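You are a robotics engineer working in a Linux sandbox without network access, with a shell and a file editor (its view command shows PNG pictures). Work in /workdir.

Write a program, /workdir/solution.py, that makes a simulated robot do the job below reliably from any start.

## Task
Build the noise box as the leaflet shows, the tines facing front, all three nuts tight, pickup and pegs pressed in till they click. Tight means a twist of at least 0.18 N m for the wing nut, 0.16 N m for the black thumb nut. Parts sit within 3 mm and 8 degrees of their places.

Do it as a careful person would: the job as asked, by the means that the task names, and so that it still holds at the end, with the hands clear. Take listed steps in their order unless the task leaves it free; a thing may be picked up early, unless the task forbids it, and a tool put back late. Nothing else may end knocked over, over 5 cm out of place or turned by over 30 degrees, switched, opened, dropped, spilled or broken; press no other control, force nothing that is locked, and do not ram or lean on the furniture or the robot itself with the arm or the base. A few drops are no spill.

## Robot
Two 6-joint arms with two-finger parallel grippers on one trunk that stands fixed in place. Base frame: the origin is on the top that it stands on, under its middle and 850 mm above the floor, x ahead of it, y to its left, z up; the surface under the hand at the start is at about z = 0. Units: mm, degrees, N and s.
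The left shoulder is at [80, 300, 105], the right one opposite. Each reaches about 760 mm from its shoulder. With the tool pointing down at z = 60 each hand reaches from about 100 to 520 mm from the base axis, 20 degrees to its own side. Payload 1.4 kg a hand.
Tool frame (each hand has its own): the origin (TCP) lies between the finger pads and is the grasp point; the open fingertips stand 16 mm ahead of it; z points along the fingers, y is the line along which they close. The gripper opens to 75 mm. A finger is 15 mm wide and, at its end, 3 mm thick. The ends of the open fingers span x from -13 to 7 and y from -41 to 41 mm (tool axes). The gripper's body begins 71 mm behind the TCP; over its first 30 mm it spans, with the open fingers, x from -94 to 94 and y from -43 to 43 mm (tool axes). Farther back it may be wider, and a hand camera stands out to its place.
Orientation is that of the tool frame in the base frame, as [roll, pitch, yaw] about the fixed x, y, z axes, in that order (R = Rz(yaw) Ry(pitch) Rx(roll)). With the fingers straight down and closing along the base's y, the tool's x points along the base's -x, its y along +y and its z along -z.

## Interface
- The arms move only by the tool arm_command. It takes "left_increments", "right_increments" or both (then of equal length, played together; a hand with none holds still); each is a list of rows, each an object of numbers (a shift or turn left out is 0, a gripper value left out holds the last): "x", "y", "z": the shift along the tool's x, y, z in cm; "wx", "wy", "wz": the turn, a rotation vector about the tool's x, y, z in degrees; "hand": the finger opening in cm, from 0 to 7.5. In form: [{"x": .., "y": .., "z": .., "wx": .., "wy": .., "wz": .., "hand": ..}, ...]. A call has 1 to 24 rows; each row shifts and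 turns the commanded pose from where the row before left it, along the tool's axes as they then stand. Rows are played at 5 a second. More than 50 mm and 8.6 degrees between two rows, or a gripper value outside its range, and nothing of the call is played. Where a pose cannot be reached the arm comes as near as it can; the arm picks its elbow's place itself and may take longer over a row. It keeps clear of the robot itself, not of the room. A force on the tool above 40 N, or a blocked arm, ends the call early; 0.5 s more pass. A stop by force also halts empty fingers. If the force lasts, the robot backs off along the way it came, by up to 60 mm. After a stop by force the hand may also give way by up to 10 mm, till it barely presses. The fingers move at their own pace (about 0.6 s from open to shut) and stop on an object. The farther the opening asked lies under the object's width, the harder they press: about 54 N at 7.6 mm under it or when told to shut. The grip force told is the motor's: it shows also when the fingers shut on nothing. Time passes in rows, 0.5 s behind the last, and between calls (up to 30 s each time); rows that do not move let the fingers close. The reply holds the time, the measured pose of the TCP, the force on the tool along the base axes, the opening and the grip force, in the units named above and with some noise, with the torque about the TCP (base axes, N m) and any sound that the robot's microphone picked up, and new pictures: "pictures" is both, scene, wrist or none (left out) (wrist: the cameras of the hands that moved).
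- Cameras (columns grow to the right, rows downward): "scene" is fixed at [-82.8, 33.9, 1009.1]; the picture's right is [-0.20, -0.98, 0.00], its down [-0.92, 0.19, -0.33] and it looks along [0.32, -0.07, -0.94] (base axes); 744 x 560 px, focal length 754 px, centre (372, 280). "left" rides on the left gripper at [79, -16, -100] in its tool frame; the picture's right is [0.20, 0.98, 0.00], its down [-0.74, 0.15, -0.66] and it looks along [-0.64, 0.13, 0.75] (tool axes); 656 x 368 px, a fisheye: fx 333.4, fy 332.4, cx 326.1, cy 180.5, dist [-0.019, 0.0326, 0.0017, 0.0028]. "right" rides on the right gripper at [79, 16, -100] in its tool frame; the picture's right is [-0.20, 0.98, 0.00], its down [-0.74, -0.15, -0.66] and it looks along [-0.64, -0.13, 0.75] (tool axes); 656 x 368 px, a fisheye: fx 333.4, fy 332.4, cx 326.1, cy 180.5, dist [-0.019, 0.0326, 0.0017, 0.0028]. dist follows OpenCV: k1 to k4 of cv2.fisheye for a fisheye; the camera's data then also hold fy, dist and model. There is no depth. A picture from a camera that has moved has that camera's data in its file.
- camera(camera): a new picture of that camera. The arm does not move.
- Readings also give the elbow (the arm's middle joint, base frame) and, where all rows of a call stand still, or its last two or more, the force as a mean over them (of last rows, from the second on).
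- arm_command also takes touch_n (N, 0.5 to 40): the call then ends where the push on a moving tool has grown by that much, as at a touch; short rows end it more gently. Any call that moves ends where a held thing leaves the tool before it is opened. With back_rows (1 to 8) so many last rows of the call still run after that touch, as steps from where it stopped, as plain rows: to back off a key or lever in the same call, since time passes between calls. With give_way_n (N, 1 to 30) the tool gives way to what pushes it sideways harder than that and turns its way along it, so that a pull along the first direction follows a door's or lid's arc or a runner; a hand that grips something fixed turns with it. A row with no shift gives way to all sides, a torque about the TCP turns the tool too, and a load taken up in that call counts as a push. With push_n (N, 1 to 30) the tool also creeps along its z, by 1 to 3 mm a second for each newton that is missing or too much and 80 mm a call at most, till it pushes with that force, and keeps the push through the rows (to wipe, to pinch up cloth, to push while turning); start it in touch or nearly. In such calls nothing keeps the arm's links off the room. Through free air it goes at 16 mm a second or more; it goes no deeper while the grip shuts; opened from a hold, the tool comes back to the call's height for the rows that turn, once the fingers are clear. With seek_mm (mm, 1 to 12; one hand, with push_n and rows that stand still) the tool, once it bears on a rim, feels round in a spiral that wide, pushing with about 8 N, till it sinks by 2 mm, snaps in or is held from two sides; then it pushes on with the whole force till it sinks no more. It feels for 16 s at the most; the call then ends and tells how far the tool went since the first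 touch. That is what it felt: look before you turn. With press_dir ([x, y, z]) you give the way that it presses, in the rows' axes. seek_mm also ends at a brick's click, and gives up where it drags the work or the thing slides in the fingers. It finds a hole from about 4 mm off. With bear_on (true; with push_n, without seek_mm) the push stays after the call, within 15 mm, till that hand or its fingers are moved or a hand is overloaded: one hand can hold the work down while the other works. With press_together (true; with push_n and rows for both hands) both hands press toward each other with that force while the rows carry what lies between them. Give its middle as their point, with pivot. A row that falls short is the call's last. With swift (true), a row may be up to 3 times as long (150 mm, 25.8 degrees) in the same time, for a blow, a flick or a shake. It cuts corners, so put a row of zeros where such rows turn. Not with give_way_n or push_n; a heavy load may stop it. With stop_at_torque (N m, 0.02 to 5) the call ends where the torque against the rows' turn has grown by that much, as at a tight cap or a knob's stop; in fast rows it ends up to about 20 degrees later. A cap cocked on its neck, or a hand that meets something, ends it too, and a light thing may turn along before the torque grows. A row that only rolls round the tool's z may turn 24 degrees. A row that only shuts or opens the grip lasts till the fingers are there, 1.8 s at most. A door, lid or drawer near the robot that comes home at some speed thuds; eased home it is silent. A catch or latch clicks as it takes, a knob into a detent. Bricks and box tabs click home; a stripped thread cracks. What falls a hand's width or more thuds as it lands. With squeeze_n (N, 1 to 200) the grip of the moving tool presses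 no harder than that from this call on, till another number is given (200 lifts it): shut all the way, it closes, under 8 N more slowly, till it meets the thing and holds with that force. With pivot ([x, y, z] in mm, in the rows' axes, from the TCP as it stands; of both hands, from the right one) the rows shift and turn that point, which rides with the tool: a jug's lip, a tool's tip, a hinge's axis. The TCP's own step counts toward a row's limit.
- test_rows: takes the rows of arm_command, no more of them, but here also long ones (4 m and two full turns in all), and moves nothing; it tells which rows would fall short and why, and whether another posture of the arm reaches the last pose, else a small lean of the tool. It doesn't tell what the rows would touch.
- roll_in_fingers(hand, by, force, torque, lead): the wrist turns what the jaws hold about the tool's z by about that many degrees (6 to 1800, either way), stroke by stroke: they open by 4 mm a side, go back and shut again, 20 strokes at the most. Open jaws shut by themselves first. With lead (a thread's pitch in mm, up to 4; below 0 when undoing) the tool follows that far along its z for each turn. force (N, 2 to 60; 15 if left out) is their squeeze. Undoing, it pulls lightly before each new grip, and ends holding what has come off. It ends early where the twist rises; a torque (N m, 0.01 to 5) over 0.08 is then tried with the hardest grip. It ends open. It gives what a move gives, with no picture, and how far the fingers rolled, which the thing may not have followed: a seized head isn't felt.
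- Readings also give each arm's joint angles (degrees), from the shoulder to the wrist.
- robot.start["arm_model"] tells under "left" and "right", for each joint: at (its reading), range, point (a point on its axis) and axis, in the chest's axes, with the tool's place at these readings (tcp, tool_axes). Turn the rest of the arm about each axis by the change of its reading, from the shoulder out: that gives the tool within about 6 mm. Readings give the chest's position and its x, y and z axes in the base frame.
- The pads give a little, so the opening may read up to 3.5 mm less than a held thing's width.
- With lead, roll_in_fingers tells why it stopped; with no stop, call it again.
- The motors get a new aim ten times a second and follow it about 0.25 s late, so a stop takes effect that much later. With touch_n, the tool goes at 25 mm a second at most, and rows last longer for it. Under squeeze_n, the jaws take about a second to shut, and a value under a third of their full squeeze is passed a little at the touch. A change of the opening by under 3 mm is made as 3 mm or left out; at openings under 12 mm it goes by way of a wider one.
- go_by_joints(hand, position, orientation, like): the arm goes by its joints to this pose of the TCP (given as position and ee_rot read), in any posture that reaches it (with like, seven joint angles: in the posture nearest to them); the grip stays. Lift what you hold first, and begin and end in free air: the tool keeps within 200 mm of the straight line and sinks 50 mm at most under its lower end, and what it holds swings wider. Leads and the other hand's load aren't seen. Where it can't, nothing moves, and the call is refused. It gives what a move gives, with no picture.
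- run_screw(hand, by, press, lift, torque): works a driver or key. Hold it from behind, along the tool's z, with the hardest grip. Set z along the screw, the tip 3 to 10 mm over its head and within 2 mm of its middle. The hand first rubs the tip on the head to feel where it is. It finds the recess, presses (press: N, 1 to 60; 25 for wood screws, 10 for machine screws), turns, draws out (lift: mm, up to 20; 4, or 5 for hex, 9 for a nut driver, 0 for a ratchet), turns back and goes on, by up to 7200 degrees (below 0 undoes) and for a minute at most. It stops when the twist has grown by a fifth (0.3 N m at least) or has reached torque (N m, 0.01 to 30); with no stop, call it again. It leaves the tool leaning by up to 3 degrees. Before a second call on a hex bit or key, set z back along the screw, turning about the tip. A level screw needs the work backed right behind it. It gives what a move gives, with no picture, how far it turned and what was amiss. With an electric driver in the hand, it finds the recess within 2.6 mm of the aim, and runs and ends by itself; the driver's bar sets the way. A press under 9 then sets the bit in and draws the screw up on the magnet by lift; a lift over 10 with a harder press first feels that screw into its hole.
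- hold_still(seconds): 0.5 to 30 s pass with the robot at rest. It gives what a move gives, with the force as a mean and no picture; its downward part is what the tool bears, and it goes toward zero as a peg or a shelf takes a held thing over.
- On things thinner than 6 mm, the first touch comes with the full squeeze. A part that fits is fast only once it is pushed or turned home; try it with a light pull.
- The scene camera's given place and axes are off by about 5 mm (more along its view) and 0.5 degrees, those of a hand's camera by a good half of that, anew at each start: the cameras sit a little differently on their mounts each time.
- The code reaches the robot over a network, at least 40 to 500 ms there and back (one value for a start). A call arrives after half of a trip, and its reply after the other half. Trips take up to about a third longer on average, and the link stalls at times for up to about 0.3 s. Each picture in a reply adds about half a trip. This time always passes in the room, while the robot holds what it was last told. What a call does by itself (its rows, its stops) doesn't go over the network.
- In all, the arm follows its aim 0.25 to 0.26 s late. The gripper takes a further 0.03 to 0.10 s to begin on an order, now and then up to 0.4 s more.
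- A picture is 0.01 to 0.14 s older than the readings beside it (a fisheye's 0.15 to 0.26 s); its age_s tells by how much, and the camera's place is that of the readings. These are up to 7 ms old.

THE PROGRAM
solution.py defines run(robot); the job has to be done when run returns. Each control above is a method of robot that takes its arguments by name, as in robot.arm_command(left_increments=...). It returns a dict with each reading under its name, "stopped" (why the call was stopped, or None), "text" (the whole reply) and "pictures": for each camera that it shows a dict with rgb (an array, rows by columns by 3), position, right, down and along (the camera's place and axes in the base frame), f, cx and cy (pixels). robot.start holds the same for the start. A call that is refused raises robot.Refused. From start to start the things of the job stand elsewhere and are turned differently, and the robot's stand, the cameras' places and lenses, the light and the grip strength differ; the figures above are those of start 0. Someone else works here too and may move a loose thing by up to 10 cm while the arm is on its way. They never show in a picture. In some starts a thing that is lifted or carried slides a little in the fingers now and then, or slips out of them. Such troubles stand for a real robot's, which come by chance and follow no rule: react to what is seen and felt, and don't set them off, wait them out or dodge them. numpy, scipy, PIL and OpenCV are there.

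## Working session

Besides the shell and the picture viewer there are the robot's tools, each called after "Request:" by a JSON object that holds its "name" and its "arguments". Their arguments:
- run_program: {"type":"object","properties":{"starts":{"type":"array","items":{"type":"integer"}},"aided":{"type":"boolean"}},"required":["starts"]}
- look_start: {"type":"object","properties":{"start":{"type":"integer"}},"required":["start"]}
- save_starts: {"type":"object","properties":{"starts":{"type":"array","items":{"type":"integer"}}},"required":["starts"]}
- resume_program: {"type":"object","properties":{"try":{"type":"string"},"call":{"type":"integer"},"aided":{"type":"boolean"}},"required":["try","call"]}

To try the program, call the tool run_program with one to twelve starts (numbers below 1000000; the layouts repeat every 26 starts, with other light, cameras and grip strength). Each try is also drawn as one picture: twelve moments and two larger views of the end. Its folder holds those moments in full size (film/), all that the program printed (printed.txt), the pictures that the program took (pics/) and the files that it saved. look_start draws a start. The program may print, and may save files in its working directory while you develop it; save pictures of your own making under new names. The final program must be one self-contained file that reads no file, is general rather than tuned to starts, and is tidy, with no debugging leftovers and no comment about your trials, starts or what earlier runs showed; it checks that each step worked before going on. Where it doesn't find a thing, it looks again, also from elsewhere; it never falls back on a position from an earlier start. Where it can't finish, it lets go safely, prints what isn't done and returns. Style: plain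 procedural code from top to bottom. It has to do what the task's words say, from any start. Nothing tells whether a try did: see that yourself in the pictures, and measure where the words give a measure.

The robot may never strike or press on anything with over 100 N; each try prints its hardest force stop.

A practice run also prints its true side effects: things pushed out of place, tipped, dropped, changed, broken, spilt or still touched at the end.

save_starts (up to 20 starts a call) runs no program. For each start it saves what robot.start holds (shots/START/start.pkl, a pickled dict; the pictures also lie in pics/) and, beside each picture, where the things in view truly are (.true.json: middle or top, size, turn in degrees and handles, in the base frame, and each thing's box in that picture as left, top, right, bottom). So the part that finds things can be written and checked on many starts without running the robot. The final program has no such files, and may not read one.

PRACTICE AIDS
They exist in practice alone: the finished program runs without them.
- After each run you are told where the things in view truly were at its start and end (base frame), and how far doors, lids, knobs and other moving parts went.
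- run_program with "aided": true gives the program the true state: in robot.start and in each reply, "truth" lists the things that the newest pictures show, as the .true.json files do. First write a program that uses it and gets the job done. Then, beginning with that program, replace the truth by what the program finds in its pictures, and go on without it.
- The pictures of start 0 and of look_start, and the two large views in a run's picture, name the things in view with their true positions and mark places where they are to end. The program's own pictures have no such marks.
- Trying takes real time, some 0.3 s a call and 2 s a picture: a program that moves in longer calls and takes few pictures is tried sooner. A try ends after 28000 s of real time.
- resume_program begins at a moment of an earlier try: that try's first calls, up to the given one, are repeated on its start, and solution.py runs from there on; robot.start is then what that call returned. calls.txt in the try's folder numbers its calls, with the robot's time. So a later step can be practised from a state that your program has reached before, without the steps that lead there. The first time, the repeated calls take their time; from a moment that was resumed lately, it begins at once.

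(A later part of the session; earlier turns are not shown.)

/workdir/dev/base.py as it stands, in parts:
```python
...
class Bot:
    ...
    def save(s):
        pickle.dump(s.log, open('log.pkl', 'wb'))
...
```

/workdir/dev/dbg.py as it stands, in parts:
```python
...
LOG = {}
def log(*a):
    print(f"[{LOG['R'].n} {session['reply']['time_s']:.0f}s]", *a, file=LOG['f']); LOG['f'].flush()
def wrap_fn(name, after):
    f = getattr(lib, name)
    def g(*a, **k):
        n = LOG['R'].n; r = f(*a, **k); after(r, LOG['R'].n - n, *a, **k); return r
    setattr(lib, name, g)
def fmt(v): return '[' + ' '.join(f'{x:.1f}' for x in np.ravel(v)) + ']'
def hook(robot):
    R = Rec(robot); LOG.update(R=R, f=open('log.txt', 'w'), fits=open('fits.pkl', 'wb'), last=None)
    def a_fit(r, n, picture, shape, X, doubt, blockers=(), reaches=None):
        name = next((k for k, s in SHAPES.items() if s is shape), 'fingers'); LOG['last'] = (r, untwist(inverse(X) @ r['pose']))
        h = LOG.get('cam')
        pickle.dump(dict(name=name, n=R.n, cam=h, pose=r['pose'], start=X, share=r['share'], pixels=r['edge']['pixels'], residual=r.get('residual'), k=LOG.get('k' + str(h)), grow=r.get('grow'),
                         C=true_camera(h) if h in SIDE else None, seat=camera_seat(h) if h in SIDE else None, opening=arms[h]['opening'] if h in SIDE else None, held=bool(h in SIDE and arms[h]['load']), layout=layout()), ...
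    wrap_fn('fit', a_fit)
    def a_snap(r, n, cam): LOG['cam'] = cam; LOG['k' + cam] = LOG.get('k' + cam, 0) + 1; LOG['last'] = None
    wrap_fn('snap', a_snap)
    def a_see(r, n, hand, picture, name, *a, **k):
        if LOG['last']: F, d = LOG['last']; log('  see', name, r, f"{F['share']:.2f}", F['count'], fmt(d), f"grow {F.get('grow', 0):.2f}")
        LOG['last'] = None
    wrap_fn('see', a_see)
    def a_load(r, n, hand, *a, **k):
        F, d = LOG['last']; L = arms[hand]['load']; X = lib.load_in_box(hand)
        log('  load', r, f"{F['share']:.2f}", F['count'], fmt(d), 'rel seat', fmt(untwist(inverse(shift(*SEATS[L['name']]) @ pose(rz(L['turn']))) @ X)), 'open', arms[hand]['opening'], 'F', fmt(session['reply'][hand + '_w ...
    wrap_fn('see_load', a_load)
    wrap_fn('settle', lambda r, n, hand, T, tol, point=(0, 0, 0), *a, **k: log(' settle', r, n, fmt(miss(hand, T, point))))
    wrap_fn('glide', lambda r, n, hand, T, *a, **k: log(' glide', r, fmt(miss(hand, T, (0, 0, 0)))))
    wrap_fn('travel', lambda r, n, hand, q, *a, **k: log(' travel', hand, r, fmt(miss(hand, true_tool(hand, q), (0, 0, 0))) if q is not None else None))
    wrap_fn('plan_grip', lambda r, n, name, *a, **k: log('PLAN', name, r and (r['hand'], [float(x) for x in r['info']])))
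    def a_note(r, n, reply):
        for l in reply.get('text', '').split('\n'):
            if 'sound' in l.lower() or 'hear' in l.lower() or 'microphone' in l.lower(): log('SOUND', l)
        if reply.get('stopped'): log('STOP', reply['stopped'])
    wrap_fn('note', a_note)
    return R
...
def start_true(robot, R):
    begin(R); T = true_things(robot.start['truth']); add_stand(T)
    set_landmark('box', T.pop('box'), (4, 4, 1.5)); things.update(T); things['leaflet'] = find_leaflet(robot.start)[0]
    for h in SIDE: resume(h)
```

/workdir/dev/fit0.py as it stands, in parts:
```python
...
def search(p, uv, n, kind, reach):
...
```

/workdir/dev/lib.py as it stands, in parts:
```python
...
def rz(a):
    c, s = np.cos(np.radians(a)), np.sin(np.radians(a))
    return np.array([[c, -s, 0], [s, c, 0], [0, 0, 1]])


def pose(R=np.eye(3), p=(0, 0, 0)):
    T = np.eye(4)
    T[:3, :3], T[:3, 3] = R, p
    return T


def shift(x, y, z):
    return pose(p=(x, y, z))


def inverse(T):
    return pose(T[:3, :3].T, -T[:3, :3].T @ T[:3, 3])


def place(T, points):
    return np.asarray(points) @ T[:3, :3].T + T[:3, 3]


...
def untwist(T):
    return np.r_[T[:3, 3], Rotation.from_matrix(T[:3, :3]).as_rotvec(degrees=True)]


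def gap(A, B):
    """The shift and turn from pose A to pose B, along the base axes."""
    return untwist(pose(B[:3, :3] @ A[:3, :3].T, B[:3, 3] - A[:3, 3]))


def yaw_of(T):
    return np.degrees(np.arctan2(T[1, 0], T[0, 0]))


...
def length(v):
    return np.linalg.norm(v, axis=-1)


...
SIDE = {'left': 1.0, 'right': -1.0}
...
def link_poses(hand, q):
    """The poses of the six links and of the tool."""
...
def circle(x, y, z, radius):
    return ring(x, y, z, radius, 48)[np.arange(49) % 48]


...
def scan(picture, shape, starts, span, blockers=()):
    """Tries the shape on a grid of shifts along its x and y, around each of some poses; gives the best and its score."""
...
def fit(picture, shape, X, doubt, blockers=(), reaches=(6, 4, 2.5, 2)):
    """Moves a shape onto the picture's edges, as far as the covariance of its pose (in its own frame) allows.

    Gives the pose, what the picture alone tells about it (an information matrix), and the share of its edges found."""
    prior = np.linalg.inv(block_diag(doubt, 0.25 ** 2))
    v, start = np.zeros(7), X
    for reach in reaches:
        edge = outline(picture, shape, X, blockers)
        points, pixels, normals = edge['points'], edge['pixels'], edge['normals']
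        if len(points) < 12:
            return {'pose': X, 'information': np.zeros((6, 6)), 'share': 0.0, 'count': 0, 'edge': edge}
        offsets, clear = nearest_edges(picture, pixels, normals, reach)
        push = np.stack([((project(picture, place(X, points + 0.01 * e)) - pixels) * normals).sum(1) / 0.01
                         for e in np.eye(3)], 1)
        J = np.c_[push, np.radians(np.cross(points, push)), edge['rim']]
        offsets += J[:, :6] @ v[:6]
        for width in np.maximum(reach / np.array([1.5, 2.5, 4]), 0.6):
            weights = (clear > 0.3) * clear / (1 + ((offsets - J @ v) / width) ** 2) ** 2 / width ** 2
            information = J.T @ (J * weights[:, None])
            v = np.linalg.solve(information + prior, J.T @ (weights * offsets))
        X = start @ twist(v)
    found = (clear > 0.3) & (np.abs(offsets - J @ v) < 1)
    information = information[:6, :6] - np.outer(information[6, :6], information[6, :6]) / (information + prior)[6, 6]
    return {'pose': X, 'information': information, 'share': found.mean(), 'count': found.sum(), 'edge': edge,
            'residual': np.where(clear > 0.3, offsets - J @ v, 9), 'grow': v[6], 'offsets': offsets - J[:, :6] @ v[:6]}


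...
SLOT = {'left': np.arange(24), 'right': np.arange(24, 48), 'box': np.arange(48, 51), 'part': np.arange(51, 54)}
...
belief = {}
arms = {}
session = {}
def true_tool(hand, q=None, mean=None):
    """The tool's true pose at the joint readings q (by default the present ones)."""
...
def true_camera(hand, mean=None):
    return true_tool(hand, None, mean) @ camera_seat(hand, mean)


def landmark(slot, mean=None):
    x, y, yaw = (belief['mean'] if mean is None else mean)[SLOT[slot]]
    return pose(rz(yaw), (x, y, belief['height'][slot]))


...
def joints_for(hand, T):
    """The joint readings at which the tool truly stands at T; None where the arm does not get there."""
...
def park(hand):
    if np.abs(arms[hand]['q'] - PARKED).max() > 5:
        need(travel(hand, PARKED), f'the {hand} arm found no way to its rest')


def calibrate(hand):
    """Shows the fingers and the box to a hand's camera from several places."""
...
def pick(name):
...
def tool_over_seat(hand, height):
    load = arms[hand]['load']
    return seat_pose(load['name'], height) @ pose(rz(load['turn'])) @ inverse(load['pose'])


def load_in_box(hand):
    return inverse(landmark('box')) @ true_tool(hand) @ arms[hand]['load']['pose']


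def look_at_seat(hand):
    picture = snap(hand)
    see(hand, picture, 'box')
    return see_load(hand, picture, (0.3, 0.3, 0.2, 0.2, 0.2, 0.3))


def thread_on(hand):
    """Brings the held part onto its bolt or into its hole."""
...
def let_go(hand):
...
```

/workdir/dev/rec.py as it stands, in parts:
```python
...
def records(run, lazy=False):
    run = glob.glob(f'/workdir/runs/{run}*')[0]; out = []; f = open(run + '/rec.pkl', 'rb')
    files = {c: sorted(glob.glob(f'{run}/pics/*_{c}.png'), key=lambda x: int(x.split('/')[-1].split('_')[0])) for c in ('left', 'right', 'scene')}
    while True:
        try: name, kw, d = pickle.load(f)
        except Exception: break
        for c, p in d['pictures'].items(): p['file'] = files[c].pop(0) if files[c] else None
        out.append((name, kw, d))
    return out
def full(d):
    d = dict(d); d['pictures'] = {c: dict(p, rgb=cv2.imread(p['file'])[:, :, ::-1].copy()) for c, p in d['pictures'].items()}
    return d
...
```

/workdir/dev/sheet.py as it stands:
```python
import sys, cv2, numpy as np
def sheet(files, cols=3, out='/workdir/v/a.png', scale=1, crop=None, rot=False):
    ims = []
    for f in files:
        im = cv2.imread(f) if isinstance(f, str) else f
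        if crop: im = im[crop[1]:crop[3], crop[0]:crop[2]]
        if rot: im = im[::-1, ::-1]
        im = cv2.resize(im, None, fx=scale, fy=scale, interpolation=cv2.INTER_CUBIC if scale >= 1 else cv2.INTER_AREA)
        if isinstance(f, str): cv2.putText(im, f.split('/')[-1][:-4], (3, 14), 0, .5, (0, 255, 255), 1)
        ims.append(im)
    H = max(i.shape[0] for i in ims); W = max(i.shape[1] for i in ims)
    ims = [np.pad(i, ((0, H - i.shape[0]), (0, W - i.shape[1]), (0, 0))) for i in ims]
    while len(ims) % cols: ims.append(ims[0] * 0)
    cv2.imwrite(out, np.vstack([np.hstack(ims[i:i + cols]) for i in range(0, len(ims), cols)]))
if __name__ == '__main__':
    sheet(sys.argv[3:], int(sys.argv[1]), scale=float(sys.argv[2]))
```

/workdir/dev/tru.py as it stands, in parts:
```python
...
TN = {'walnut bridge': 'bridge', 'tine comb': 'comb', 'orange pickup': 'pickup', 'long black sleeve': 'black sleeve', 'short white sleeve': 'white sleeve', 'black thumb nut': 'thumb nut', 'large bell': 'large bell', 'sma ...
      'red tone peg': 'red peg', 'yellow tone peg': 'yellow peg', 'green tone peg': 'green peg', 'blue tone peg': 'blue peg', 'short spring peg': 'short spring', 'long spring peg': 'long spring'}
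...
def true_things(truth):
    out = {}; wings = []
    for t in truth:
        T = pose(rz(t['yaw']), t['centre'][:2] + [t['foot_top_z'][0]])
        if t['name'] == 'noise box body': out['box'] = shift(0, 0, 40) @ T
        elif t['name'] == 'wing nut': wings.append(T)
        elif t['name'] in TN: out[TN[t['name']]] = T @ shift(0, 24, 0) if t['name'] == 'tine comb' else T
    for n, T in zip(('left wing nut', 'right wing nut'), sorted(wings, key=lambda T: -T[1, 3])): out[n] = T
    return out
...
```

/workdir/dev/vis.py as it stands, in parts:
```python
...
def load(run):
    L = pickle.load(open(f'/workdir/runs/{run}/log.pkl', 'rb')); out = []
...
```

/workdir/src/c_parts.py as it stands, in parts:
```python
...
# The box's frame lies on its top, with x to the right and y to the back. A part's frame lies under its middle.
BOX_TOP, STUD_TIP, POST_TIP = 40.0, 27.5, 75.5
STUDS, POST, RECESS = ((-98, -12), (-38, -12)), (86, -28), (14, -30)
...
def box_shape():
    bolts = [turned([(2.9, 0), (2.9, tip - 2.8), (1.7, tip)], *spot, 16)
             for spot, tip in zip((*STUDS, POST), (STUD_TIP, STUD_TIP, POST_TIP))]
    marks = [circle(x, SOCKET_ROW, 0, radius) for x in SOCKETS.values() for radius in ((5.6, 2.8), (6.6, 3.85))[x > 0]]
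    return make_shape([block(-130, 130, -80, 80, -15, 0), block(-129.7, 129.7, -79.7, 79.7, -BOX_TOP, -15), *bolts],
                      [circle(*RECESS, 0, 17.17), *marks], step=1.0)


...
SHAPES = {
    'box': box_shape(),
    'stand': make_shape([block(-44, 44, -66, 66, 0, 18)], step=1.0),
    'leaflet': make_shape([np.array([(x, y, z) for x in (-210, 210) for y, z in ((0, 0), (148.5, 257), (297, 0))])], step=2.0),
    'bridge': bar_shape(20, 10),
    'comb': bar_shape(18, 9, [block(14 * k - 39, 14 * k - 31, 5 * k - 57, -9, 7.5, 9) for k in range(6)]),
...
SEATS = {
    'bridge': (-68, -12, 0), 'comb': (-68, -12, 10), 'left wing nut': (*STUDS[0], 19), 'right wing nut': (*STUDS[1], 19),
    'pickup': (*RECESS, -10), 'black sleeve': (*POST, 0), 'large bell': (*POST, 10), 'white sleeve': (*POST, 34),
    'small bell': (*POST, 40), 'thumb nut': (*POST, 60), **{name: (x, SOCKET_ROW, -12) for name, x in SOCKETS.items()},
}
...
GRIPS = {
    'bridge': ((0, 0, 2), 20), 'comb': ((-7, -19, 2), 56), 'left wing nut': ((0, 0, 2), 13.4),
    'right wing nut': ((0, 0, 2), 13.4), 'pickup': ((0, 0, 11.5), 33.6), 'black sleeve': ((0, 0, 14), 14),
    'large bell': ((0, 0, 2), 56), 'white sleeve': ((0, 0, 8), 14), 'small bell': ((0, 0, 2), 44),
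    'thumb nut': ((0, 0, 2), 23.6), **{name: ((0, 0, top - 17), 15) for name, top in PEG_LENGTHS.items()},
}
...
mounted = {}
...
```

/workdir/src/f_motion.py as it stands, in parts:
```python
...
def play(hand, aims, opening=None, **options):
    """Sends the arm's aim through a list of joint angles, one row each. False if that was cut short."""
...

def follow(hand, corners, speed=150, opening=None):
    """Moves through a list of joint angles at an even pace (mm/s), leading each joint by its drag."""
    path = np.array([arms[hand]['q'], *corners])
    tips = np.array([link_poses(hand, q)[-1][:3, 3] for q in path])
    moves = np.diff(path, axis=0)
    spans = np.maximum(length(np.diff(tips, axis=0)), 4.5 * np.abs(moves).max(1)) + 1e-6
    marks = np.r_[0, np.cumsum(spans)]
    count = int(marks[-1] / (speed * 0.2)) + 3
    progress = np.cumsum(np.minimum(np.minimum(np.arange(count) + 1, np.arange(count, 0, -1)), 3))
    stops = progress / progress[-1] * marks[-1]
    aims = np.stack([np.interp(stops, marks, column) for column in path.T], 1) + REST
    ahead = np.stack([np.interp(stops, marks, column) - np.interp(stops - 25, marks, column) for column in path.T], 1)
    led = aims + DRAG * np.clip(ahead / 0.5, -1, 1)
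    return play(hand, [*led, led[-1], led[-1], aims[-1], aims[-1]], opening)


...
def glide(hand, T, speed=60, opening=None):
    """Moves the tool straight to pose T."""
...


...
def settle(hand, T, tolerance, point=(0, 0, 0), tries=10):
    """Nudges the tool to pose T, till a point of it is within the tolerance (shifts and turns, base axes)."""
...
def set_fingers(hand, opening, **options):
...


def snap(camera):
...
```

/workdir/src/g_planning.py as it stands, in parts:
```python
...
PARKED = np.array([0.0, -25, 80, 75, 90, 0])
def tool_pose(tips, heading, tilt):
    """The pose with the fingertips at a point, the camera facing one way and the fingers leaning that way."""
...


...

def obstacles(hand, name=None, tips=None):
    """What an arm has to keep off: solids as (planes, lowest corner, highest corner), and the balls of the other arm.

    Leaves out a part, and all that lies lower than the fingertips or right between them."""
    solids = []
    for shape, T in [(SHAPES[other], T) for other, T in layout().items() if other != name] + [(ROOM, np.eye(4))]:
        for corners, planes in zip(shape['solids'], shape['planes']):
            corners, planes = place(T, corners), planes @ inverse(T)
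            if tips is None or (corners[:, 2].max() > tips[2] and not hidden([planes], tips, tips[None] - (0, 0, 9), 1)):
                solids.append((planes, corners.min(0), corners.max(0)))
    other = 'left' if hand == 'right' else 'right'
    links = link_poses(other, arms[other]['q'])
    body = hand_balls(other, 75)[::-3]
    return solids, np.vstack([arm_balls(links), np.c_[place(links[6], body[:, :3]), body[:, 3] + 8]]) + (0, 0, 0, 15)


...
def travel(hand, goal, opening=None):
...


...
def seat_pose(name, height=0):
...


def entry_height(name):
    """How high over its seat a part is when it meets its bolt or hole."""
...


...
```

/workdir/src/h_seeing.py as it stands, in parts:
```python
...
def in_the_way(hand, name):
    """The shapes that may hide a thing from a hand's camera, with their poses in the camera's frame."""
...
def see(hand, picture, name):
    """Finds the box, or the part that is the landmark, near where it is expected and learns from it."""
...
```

```bash
cd /workdir; cat runs/014_start7/log.txt; tail -5 runs/014_start3/log.txt
```

```text
[3 7s]  travel left True [-1.2 5.1 -4.8 1.7 0.0 -0.3]
[5 8s]   see box True 0.85 193 [-2.4 0.2 3.9 -1.6 -0.9 0.5] grow -0.08
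[7 10s]   see box True 0.85 193 [0.0 -0.0 -0.2 -0.1 0.0 0.0] grow -0.02
[8 14s]  travel left True [0.9 -2.1 -1.1 -0.5 -0.0 0.0]
[10 16s]   see box True 0.79 358 [-0.0 0.2 1.4 -0.1 -0.3 -0.2] grow -0.12
[11 21s]  travel left True [0.0 5.0 -0.3 1.1 -0.4 -0.1]
[12 21s]   see box True 0.89 294 [-0.1 0.6 -0.5 0.1 -0.0 0.1] grow 0.15
[13 25s]  travel left True [2.0 -1.5 -0.4 -0.5 -0.6 0.2]
[14 25s]   see box True 0.89 325 [0.1 0.2 -0.8 0.2 -0.1 -0.1] grow 0.07
[15 29s]  travel left True [2.4 0.7 -1.1 -0.1 0.3 0.8]
[16 34s]  travel right True [1.1 -2.4 2.3 -0.3 -0.5 0.4]
[18 35s]   see box True 0.81 154 [-1.2 1.9 -0.6 -2.1 0.5 0.9] grow -0.07
[20 37s]   see box True 0.84 159 [0.2 -0.2 0.2 0.0 -0.2 -0.0] grow -0.08
[21 42s]  travel right True [0.3 0.4 0.0 0.3 -0.1 -0.1]
[23 43s]   see box True 0.84 212 [0.4 -0.0 0.8 -0.3 -0.2 -0.1] grow 0.07
[24 48s]  travel right True [2.5 2.8 -0.4 0.2 -0.7 0.1]
[25 48s]   see box True 0.88 239 [-0.5 -0.4 0.7 0.3 -0.0 -0.0] grow -0.00
[26 53s]  travel right True [1.5 0.6 1.6 1.0 -0.4 -0.3]
[27 53s]   see box True 0.91 311 [-0.2 -0.6 -0.6 0.2 0.0 0.0] grow -0.06
[28 58s]  travel right True [2.1 -2.7 -5.5 -0.6 0.9 0.1]
[28 58s] PLAN bridge ('right', [9.6, 10.6, 8.0, 0.0, 180.0])
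[29 63s]  travel right True [-1.2 -2.3 1.2 0.2 -0.0 -0.6]
[30 63s]   see bridge True 0.88 154 [2.3 -0.1 -3.5 -0.5 -0.4 0.4] grow -0.30
[32 66s]   see bridge True 0.83 197 [-0.3 -0.2 -1.2 -0.2 -0.0 -0.1] grow -0.14
[33 69s]  glide True [-0.1 1.5 -0.2 0.2 -0.0 0.3]
[34 69s]   see bridge True 0.72 185 [0.3 -0.2 -1.3 0.1 -0.4 0.1] grow -0.13
[35 71s]  settle True 1 [-0.3 -0.1 0.3 -0.3 -0.4 0.2]
[36 71s]   see bridge True 0.75 195 [0.2 0.1 -0.7 0.1 -0.4 0.0] grow -0.23
[36 71s]  settle True 0 [-0.2 -0.1 0.2 -0.3 -0.4 0.2]
[39 76s]  glide True [-0.6 -0.2 0.3 -0.0 0.1 -0.0]
[40 76s]   load True 0.87 157 [0.7 -0.1 -0.5 -0.4 0.1 -0.3] rel seat [-385.8 -77.2 -18.8 -0.3 -1.0 163.8] open 18.9 F [-0.8 -0.2 0.0]
[42 88s]  travel right True [-1.3 0.2 1.0 0.0 0.7 0.8]
[43 88s]   see box True 0.99 278 [0.7 -1.1 -1.1 -0.2 0.1 -0.0] grow -0.03
[43 88s]   load True 0.93 169 [-0.0 -0.0 -0.0 -0.1 -0.0 0.0] rel seat [-0.6 -2.6 39.3 -0.9 0.3 -0.8] open 18.9 F [0.0 -1.0 -0.6]
[46 94s]  settle True 3 [-0.1 0.6 0.8 1.3 -0.2 -0.1]
[47 94s]   see box True 0.99 274 [0.0 0.2 -0.1 0.2 0.1 -0.2] grow -0.10
[47 94s]   load True 0.93 168 [0.0 -0.0 0.0 -0.1 0.0 0.0] rel seat [-0.6 0.4 30.7 0.5 1.2 0.2] open 18.9 F [-0.4 0.3 -0.3]
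[49 99s]  settle True 2 [0.3 0.3 0.0 1.5 -0.1 -0.6]
[50 99s]   see box True 0.99 274 [-0.3 -0.2 -0.1 0.1 0.1 -0.0] grow -0.07
[50 99s]   load True 0.93 167 [0.0 -0.0 -0.0 -0.1 0.0 0.0] rel seat [-0.4 0.2 29.4 0.5 1.5 0.6] open 18.9 F [0.3 1.0 0.3]
[51 102s]  settle True 1 [0.0 -0.3 -0.4 1.4 0.1 -0.1]
[53 106s]  settle False 2 [0.2 0.3 0.8 0.6 0.3 -0.1]
[54 106s]   see box True 1.00 282 [-0.2 -0.4 -0.2 -0.0 0.1 -0.0] grow -0.08
[54 106s]   load True 0.90 163 [-0.0 -0.0 -0.0 -0.1 -0.1 0.0] rel seat [-0.4 -0.0 23.7 -0.2 0.6 0.1] open 18.9 F [-0.3 -0.5 -1.0]
[56 110s]  settle False 2 [-0.1 -0.2 -0.2 0.8 0.3 0.2]
[57 110s]   see box True 0.99 283 [0.3 -0.1 0.1 0.0 0.0 0.0] grow -0.08
[57 110s]   load True 0.88 159 [0.0 -0.0 -0.0 -0.0 -0.0 0.0] rel seat [0.4 -0.2 20.5 -0.1 0.9 -0.2] open 18.9 F [0.4 0.3 0.6]
[57 110s] threaded True
[58 114s]  glide True [0.4 -0.1 -3.2 0.1 0.4 0.2]
[59 114s]   see box True 0.93 337 [0.4 -0.1 -0.2 -0.0 0.1 -0.1] grow 0.06
[59 114s]   load True 0.92 88 [-0.0 0.2 0.0 -0.0 0.1 0.0] rel seat [0.4 0.5 0.3 -0.4 0.3 -0.1] open 18.9 F [-0.6 1.2 1.4]
[61 116s]   see box True 0.91 326 [0.0 -0.1 -0.1 0.0 0.1 0.0] grow -0.04
[63 119s]   see box True 0.95 310 [-0.8 0.1 0.1 0.1 0.1 0.0] grow 0.06
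[63 119s] PLAN comb ('right', [11.9, 8.8, 24.0, 180.0, 180.0])
[64 124s]  travel right True [-1.1 -1.1 -6.8 -0.8 0.5 0.1]
[65 124s]   see comb True 0.79 291 [-4.5 1.0 -5.6 -0.0 -0.9 -2.9] grow -0.60
[67 127s]   see comb True 0.70 498 [-0.2 0.3 -1.9 0.6 -0.5 -0.1] grow -1.05
[68 130s]  glide True [0.1 5.3 3.7 1.0 -0.9 0.3]
[69 130s]   see comb True 0.50 377 [-0.3 -0.2 -1.8 0.2 -0.3 -0.2] grow -0.51
[79 152s]  settle False 10 [0.9 0.8 2.1 0.4 0.1 0.1]
[80 152s]   see comb True 0.65 511 [0.8 0.1 -0.9 0.9 -0.2 -0.3] grow -1.28
[82 156s]  settle True 2 [-0.1 -0.3 0.2 0.3 0.4 0.4]
[85 161s]  glide True [1.4 1.4 -1.8 0.2 -0.1 0.0]
[86 161s]   load True 0.79 568 [-0.5 0.2 -1.6 0.7 -0.1 0.3] rel seat [5.6 259.3 -27.7 0.9 -0.4 -18.2] open 55.1 F [-0.3 0.1 -1.2]
[87 166s]  travel right True [3.7 1.9 7.0 1.1 -0.6 -0.5]
[88 166s]   see box True 0.96 229 [0.2 0.8 0.4 0.2 -0.1 -0.3] grow -0.07
[88 166s]   load True 0.80 574 [0.0 0.1 -0.2 -0.2 -0.1 -0.2] rel seat [1.2 -5.3 21.7 -1.4 -1.1 0.4] open 55.1 F [-0.1 -0.5 -2.2]
[92 174s]  settle True 4 [-0.0 0.2 0.3 1.1 0.2 0.1]
[93 174s]   see box True 0.98 240 [-0.1 -0.4 -0.1 -0.0 -0.1 -0.0] grow -0.11
[93 174s]   load True 0.81 579 [-0.0 0.0 -0.1 -0.1 -0.0 -0.0] rel seat [0.2 0.3 21.3 -0.1 -1.1 -0.1] open 55.1 F [-0.2 0.9 -1.5]
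[95 178s]  settle True 2 [0.1 0.2 0.6 1.4 0.2 -0.2]
[96 178s]   see box True 0.97 239 [-0.2 -0.3 -0.1 0.0 -0.1 -0.0] grow -0.09
[96 178s]   load True 0.81 580 [0.0 -0.0 -0.0 -0.0 0.0 -0.0] rel seat [0.2 0.0 19.0 -0.3 -1.4 0.2] open 55.1 F [0.0 0.6 -1.2]
[96 178s]  settle True 0 [-0.1 0.2 0.0 1.4 0.1 -0.2]
[98 183s]  settle False 2 [-0.4 0.7 3.3 0.7 0.5 -0.5]
[99 183s]   see box True 0.96 234 [-0.0 -0.1 0.3 0.0 -0.0 -0.1] grow -0.08
[99 183s]   load True 0.82 589 [-0.1 0.0 -0.0 -0.0 0.0 0.0] rel seat [0.8 0.2 11.0 0.3 -0.8 0.5] open 55.1 F [0.7 1.0 -1.5]
[101 188s]  settle False 2 [-0.3 0.4 -0.2 0.6 0.4 -0.3]
[102 188s]   see box True 0.96 234 [0.1 -0.1 -0.1 -0.0 -0.1 -0.1] grow -0.09
[102 188s]   load True 0.81 584 [-0.0 -0.0 -0.0 -0.0 0.0 0.0] rel seat [0.3 0.2 10.8 0.2 -0.7 0.3] open 55.1 F [0.6 -0.6 -0.6]
[102 188s] threaded True
[103 191s]  glide True [-0.1 0.7 -2.1 0.2 0.5 -0.2]
[104 191s]   see box True 0.90 258 [0.1 -0.1 -0.2 -0.1 -0.0 -0.1] grow 0.00
[104 191s]   load True 0.83 556 [0.0 -0.0 -0.0 -0.0 0.0 -0.0] rel seat [0.6 0.0 -0.6 0.4 -0.2 0.2] open 55.1 F [1.7 0.8 2.4]
[106 193s]   see box True 0.88 245 [-0.1 0.0 0.0 0.0 -0.0 -0.0] grow -0.01
[108 196s]   see box True 0.93 231 [-0.8 0.1 0.2 0.1 -0.1 0.0] grow -0.03
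[108 196s] PLAN left wing nut ('right', [9.1, 7.9, 0.0, 0.0, 150.0])
[109 203s]  travel right True [-0.1 0.3 -5.4 -0.3 0.6 -0.2]
[110 203s]   see left wing nut True 0.85 64 [-0.4 -0.2 0.5 0.0 -0.0 -0.6] grow 0.04
[112 206s]   see left wing nut True 0.75 73 [-0.7 -0.3 1.0 0.0 -0.1 0.2] grow 0.12
[113 209s]  glide True [-1.6 1.4 -3.8 -0.3 0.3 0.6]
[114 209s]   see left wing nut True 0.80 82 [-0.7 -1.5 0.9 -0.0 -0.1 0.1] grow 0.06
[117 215s]  settle True 3 [-0.4 0.1 -0.8 -0.1 -0.4 0.2]
[118 215s]   see left wing nut True 0.78 80 [-0.4 -0.2 0.7 0.0 -0.1 -0.1] grow 0.08
[118 215s]  settle True 0 [-0.4 -0.1 -0.8 -0.1 -0.4 0.2]
[121 220s]  glide True [-1.1 -1.1 -2.1 -0.2 0.3 0.0]
[122 220s]   load True 0.63 50 [0.3 0.2 0.2 -0.1 0.1 0.4] rel seat [-37.6 -244.5 -34.7 0.0 -0.3 -62.2] open 12.3 F [0.0 0.6 -0.3]
[123 226s]  travel right True [0.6 -3.1 -0.8 -0.9 -0.2 0.7]
[124 226s]   see box True 0.96 311 [0.7 -0.0 0.2 -0.1 0.1 0.1] grow 0.05
[124 226s]   load True 0.63 50 [-0.0 -0.0 0.0 0.0 0.0 0.0] rel seat [3.6 0.7 21.1 0.3 -0.9 -0.8] open 12.3 F [0.3 -1.1 0.0]
[126 230s]  settle True 2 [-0.1 -0.6 -1.0 0.8 -0.6 -0.4]
[127 230s]   see box True 0.95 308 [-0.3 -0.2 -0.1 -0.1 0.2 -0.0] grow -0.01
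[127 230s]   load True 0.70 55 [0.0 -0.0 0.0 0.0 0.0 0.1] rel seat [0.5 -0.2 13.4 0.4 1.0 0.5] open 12.3 F [0.2 -0.9 -0.9]
[128 233s]  settle True 1 [-0.0 -0.2 -0.7 1.2 -0.7 -0.2]
[129 233s]   see box True 0.97 316 [0.2 -0.1 -0.0 -0.1 0.1 0.0] grow -0.00
[129 233s]   load True 0.75 59 [0.0 0.0 0.0 0.0 0.0 0.0] rel seat [0.4 0.1 11.1 0.4 1.4 0.2] open 12.3 F [0.1 -2.8 -0.6]
[135 244s]  settle True 6 [0.0 0.0 -0.1 0.2 -0.4 -0.3]
[137 248s]  settle False 2 [0.4 0.2 -2.5 0.5 -0.5 -0.5]
[138 248s]   see box True 0.97 318 [-0.4 -0.1 -0.1 -0.0 0.2 -0.0] grow -0.04
[138 248s]   load True 0.73 58 [-0.2 0.0 -0.1 0.0 -0.0 -0.1] rel seat [-0.7 0.2 7.9 0.4 0.7 0.5] open 12.3 F [-0.2 0.1 0.6]
[140 253s]  settle False 2 [0.2 0.6 -6.1 0.6 -0.5 -0.7]
[141 253s]   see box True 0.97 317 [-0.0 0.0 -0.3 -0.1 0.1 -0.0] grow -0.00
[141 253s]   load True 0.75 59 [-0.1 -0.0 -0.0 0.0 -0.0 -0.0] rel seat [-0.8 0.1 7.7 0.3 0.7 0.7] open 12.3 F [0.4 -1.1 1.5]
[144 259s]  settle True 3 [-0.1 -0.3 0.6 -0.1 -0.2 -0.4]
[145 259s]   see box True 0.98 317 [-0.3 0.4 0.1 0.0 0.1 -0.0] grow -0.05
[145 259s]   load True 0.72 57 [0.0 0.0 0.0 0.0 -0.0 -0.0] rel seat [-0.0 0.1 11.7 0.2 0.0 0.3] open 12.3 F [0.4 1.4 0.5]
[149 267s]  settle True 4 [-0.2 -0.0 -0.0 0.1 -0.3 -0.8]
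[150 267s]   see box True 0.98 317 [-0.1 0.2 -0.1 -0.1 0.1 -0.0] grow -0.01
[150 267s]   load True 0.70 55 [-0.0 -0.0 0.0 -0.0 -0.0 0.0] rel seat [-0.1 -0.1 10.5 0.2 0.2 0.8] open 12.3 F [0.4 0.3 0.4]
[150 267s]  settle True 0 [-0.1 0.1 -0.5 0.1 -0.3 -0.8]
[152 271s]  settle False 2 [0.2 0.9 -2.2 0.7 -0.4 -0.7]
[153 271s]   see box True 0.97 318 [0.0 0.2 -0.1 0.0 0.0 -0.1] grow -0.02
[153 271s]   load True 0.70 55 [-0.0 0.1 -0.0 0.0 -0.0 -0.0] rel seat [-1.0 0.2 7.8 0.3 0.7 0.7] open 12.3 F [0.7 -0.8 0.6]
[155 276s]  settle False 2 [0.2 0.7 -6.2 0.9 -0.5 -0.8]
[156 276s]   see box True 0.97 321 [0.1 0.1 -0.1 -0.1 0.0 -0.1] grow -0.05
[156 276s]   load True 0.73 58 [0.0 -0.0 0.0 0.0 -0.0 -0.0] rel seat [-0.7 0.1 7.8 0.3 1.0 0.8] open 12.3 F [0.3 -0.9 -0.3]
[159 282s]  settle True 3 [0.0 -0.5 0.7 -0.0 -0.2 -1.0]
[160 282s]   see box True 0.98 315 [-0.3 0.2 -0.1 0.0 0.1 0.0] grow -0.02
[160 282s]   load True 0.73 58 [0.0 -0.1 0.0 0.0 -0.0 0.0] rel seat [0.3 0.1 11.8 0.3 0.1 1.0] open 12.3 F [0.7 0.7 0.6]
[170 300s]  settle False 10 [-0.0 -0.4 -0.7 0.0 -0.1 -1.5]
[171 300s]   see box True 0.97 314 [-0.3 0.2 0.2 -0.1 0.1 -0.1] grow 0.02
[171 300s]   load True 0.67 53 [0.0 -0.0 0.0 0.0 -0.0 0.0] rel seat [0.1 0.1 10.9 0.0 0.1 1.5] open 12.3 F [1.4 1.1 0.1]
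[179 317s]  settle True 8 [-0.2 0.4 -0.1 0.2 -0.1 -2.4]
[181 321s]  settle False 2 [0.1 0.5 -2.0 0.6 -0.1 -1.7]
[182 321s]   see box True 0.98 313 [-0.1 -0.2 -0.4 -0.2 0.0 -0.2] grow -0.04
[182 321s]   load True 0.72 57 [-0.0 0.1 -0.0 0.0 0.0 -0.1] rel seat [-0.7 0.0 7.7 -0.1 0.6 1.8] open 12.3 F [-0.7 -2.2 -2.1]
[184 325s]  settle False 2 [0.2 0.3 -5.9 0.6 -0.1 -1.8]
[185 325s]   see box True 0.97 314 [-0.3 0.2 -0.4 -0.1 0.0 -0.1] grow -0.02
[185 325s]   load True 0.75 59 [-0.0 0.0 -0.0 0.0 -0.0 -0.0] rel seat [-0.6 0.1 7.6 -0.1 0.7 1.7] open 12.3 F [-0.2 1.4 4.3]
[185 325s] threaded False
[86 141s]   see box True 0.97 347 [0.4 -0.0 -0.4 -0.1 0.1 -0.0] grow 0.05
[86 141s]   load True 0.67 104 [0.2 0.1 -0.1 -0.1 0.1 -0.1] rel seat [1.9 -0.4 2.9 0.1 -0.3 0.0] open 18.8 F [-0.1 0.5 3.8]
[88 142s]   see box True 0.96 331 [0.1 -0.0 -0.1 -0.0 0.0 -0.0] grow 0.08
[90 145s]   see box True 0.97 309 [-0.5 -0.4 0.2 -0.1 0.0 -0.0] grow 0.02
[90 145s] PLAN comb None
```

```bash
cd /workdir; cat > dev/show.py <<'EOF'
"""show.py run cols size  n[:name] ...  -> crops of the fits made after call n"""
import sys, pickle, glob, cv2, numpy as np
from sheet import sheet
def fits(run):
    run = glob.glob(f'/workdir/runs/{run}*')[0]; f = open(run + '/fits.pkl', 'rb'); out = []
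    files = {c: sorted(glob.glob(f'{run}/pics/*_{c}.png'), key=lambda x: int(x.split('/')[-1].split('_')[0])) for c in ('left', 'right', 'scene')}
    while True:
        try: d = pickle.load(f)
        except Exception: return out
        if d['cam'] and d['k'] < len(files[d['cam']]): d['file'] = files[d['cam']][d['k']]; out.append(d)
def tile(ds, size, dots=True, margin=14, gamma=.75, whole=False):
    im = cv2.imread(ds[0]['file']); im = (255 * (im / 255.) ** gamma).astype(np.uint8); uv = ds[-1]['pixels']
    if whole or not len(uv): k = size / im.shape[1]; o = np.zeros(2); out = (size, int(im.shape[0] * k))
    else: c = (uv.min(0) + uv.max(0)) / 2; r = int(np.ptp(uv, axis=0).max() / 2 + margin); o = np.round(c - r); k = size / (2 * r); out = (size, size)
    im = cv2.warpAffine(im, np.array([[k, 0, (0.5 - o[0]) * k - .5], [0, k, (0.5 - o[1]) * k - .5]]), out, flags=cv2.INTER_CUBIC)
    for d in ds if dots else []:
        for u, r in zip(d['pixels'], d['residual'] if d['residual'] is not None else np.full(len(d['pixels']), 9)):
            cv2.circle(im, tuple(np.round(((u - o + .5) * k - .5) * 8).astype(int).tolist()), 8, (0, 255, 0) if abs(r) < 1 else (0, 0, 255), -1, cv2.LINE_AA, 3)
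    cv2.putText(im, f"{ds[-1]['n']} {ds[-1]['name']} {ds[-1]['share']:.2f}", (3, 14), 0, .45, (0, 255, 255), 1); return im
if __name__ == '__main__':
    F = fits(sys.argv[1]); ims = []
    for a in sys.argv[4:]:
        whole, dots = 'w' in a, 'r' not in a; n = int(a.strip('wr')); ds = [d for d in F if d['n'] == n]
        if ds: ims.append(tile(ds, int(sys.argv[3]), dots, whole=whole))
        else: print('no fit at', n)
    sheet(ims, int(sys.argv[2]))
EOF
python3 dev/show.py 014_start7 4 380 36 43 57 59 65 80 88 104 110 118 124r 185r
```

```text
(no output)
```

View /workdir/v/a.png

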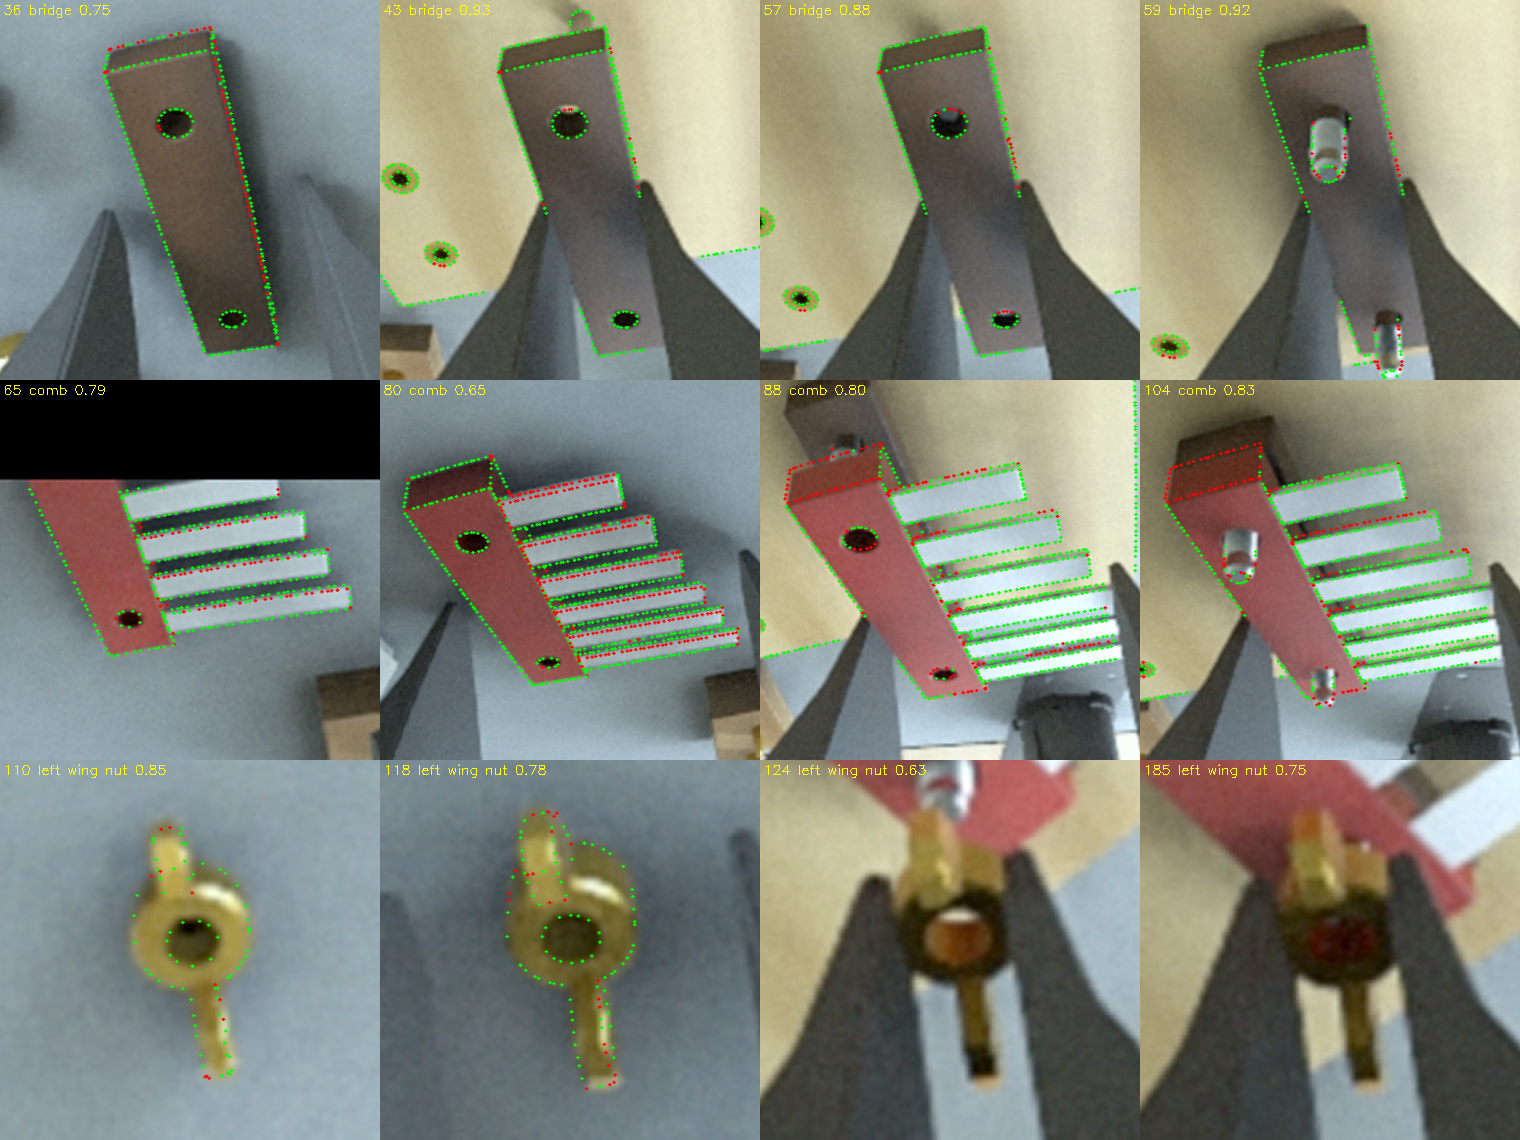

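```bash
cd /workdir; python3 - <<'EOF'
def sub(f, *pairs):
    s = open(f).read()
    for a, b in zip(pairs[::2], pairs[1::2]):
        assert a in s, (f, a); s = s.replace(a, b)
    open(f, 'w').write(s)
sub('src/c_parts.py', "BOX_TOP, STUD_TIP, POST_TIP = 40.0", "BOX_TOP, STUD_TIP, POST_TIP = 43.0", "-BOX_TOP, -15)", "-40, -15)")
sub('dev/tru.py', "shift(0, 0, 40)", "shift(0, 0, BOX_TOP)", "        elif t['name'] in TN:", "        elif t['name'] == 'wooden peg rack': pass\n        elif t['name'] in TN:")
sub('src/f_motion.py', "def follow(hand, corners, speed=150, opening=None):", "def follow(hand, corners, speed=150, opening=None, **options):", "aims[-1], aims[-1]], opening)", "aims[-1], aims[-1]], opening, **options)")
sub('src/g_planning.py', "def obstacles(hand, name=None, tips=None):", "def obstacles(hand, name=None, tips=None):", "links = link_poses(other, arms[other]['q'])", "links = link_poses(other, arms[other]['q'] if tips is None else PARKED)")
open('src/h_seeing.py', 'a').write('''def see_mounted(hand, picture, name, spread):
    """Finds a part on the box anew; it may be off by this spread along its own axes."""
    box, shape, blockers = inverse(true_camera(hand)) @ landmark('box'), SHAPES[name], in_the_way(hand, name)
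    X = box @ mounted[name]
    turns = np.arange(-2, 3) * spread[5] / 1.5 if spread[5] > 2 else [0]
    heights = np.arange(-int(2 * spread[2]), int(2 * spread[2]) + 1)
    start = scan(picture, shape, [X @ pose(rz(turn), (0, 0, z)) for turn in turns for z in heights], 0, blockers)[0]
    found = fit(picture, shape, start, np.diag(np.square(spread)), blockers, (4, 2.5, 2))
    if found['share'] > 0.45:
        mounted[name] = inverse(box) @ found['pose']
    return found['share'] > 0.45


''')
open('dev/dbg.py', 'a').write('''def save(tag=''):
    pickle.dump((belief, arms, things, mounted, {k: v for k, v in session.items() if k not in ('robot', 'reply')}), open(f'state{LOG["R"].n + LOG.get("base", 0)}.pkl', 'wb')); log('STATE', LOG['R'].n + LOG.get('base', 0), tag)
def restore(R, run, n):
    import glob
    S = pickle.load(open(glob.glob(f'/workdir/runs/{run}*/state{n}.pkl')[0], 'rb'))
    for d, s in zip((belief, arms, things, mounted, session), S): d.update(s)
    session.update(robot=R, reply=dict(R.start, time_s=R.start.get('time_s', 0))); LOG['base'] = n
''')
sub('dev/dbg.py', "    wrap_fn('settle',", """    def a_mounted(r, n, hand, picture, name, *a, **k):
        F, d = LOG['last']; log('  mounted', name, r, f"{F['share']:.2f}", F['count'], 'rel seat', fmt(untwist(inverse(shift(*SEATS[name])) @ mounted[name])))
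    wrap_fn('see_mounted', a_mounted)
    wrap_fn('settle',""")
EOF
cat > dev/sub.py <<'EOF'
def sub(f, *pairs):
    s = open(f).read()
    for a, b in zip(pairs[::2], pairs[1::2]):
        assert a in s, (f, a); s = s.replace(a, b)
    open(f, 'w').write(s)
def swap(f, name, text):
    """replace a whole top-level function"""
    import re
    s = open(f).read(); m = re.search(rf'^def {name}\(.*?(?=^\S|\Z)', s, re.S | re.M); assert m, name
    end = re.search(r'^\S', s[m.start() + 4:][s[m.start() + 4:].index('\n'):], re.M)
    stop = m.start() + 4 + s[m.start() + 4:].index('\n') + end.start() if end else len(s)
    open(f, 'w').write(s[:m.start()] + (text.strip('\n') + '\n\n\n' if text.strip() else '') + s[stop:])
EOF
python3 dev/build.py
cat > dev/exp3.py <<'EOF'
from dbg import *
def state(hand, tag):
    r = session['reply']; T = inverse(landmark('box')) @ true_tool(hand); log(tag, 'tips in box', fmt(place(T, (1, 0, 16))), 'q', fmt(arms[hand]['q']), 'aim-q', fmt(arms[hand]['aim'] - arms[hand]['q']), 'F', fmt(r[hand + '_wrist_force']), 'T', r[hand + '_wrist_torque'], 'box', fmt(belief['mean'][SLOT['box']]))
def loosen():
    k = SLOT['box']; belief['cov'][k, k] += (1, 1, .3)
def run(robot):
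    R = hook(robot); start_true(robot, R)
    for h in SIDE: lib.calibrate(h); lib.park(h)
    for name in ('bridge', 'comb'):
        hand = lib.pick(name); ok = lib.thread_on(hand); log('threaded', ok)
        lib.glide(hand, lib.tool_over_seat(hand, -3), 30); lib.look_at_seat(hand); lib.let_go(hand); p = lib.snap(hand); lib.see(hand, p, 'box'); lib.see_mounted(hand, p, name, (.3, .3, 2, .5, .5, .5))
    save('comb on')
    name = 'left wing nut'; hand = lib.pick(name); L = arms[hand]['load']
    T = lib.tool_over_seat(hand, 10); roll = joints_for(hand, T)[5]; L['turn'] += 80 - roll * SIDE[hand]
    while any(joints_for(hand, lib.tool_over_seat(hand, z)) is None for z in (0, 24)): L['turn'] -= 10
    entry = entry_height(name); tol = lib.FINE * (1, 1, 1, 1, 1, 4)
    lib.travel(hand, joints_for(hand, lib.tool_over_seat(hand, entry + 12))); lib.look_at_seat(hand)
    for height in (4, 2): lib.settle(hand, lib.tool_over_seat(hand, entry + height), tol, L['pose'][:3, 3]); lib.look_at_seat(hand)
    for height in (-3, -6): lib.settle(hand, lib.tool_over_seat(hand, entry + height), tol, L['pose'][:3, 3], 2); lib.look_at_seat(hand)
    lib.play(hand, [arms[hand]['aim']] * 2); save('nut on stud')
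    for stroke in range(14):
        z = lib.load_in_box(hand)[2, 3] - SEATS[name][2]; path = []
        for a in range(10, 181, 10):
            q = joints_for(hand, seat_pose(name, z - 5) @ pose(rz(yaw_of(lib.load_in_box(hand)) - a)) @ inverse(L['pose']))
            if q is None: break
            path.append(q)
        state(hand, f'before stroke {stroke} of {10 * len(path)}'); ok = lib.follow(hand, path, 150, stop_at_torque=0.25); state(hand, f'after {ok}'); log(session['reply']['text'][-300:] if not ok else '')
        loosen(); lib.look_at_seat(hand); mounted[name] = lib.load_in_box(hand); arms[hand]['load'] = None
        lib.set_fingers(hand, 48); p = lib.snap(hand); lib.see(hand, p, 'box'); lib.see_mounted(hand, p, name, (.3, .3, 1.5, 1, 1, 4)); save('released')
        if not ok: break
        X = mounted[name]; seat = landmark('box') @ pose(rz(yaw_of(X)), (*SEATS[name][:2], X[2, 3])); tips = GRIPS[name][0]
        path = [joints_for(hand, seat @ tool_pose(tips, 0, 0) @ pose(rz(0)))]
        base = min((0, 180), key=lambda a: length(gap(true_tool(hand), seat @ tool_pose(tips, a, 0))[3:]))
        path = [joints_for(hand, seat @ shift(0, 0, 4) @ tool_pose(tips, base + a, 0)) for a in range(10, 181, 10)]
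        if any(q is None for q in path): log('no way back'); break
        lib.follow(hand, path, 200); p = lib.snap(hand); lib.see(hand, p, 'box'); G = tool_pose(tips, base + 180, 0); lib.see_mounted(hand, p, name, (.3, .3, 1, 1, 1, 3))
        lib.settle(hand, seat @ G, (.8, .8, .8, 1.5, 1.5, 3)); lib.set_fingers(hand, 0)
        L = arms[hand]['load'] = dict(name=name, pose=inverse(true_tool(hand)) @ landmark('box') @ mounted.pop(name), turn=0); L['pose'][1, 3] = 0
        lib.look_at_seat(hand)
EOF
```

```text
(no output)
```

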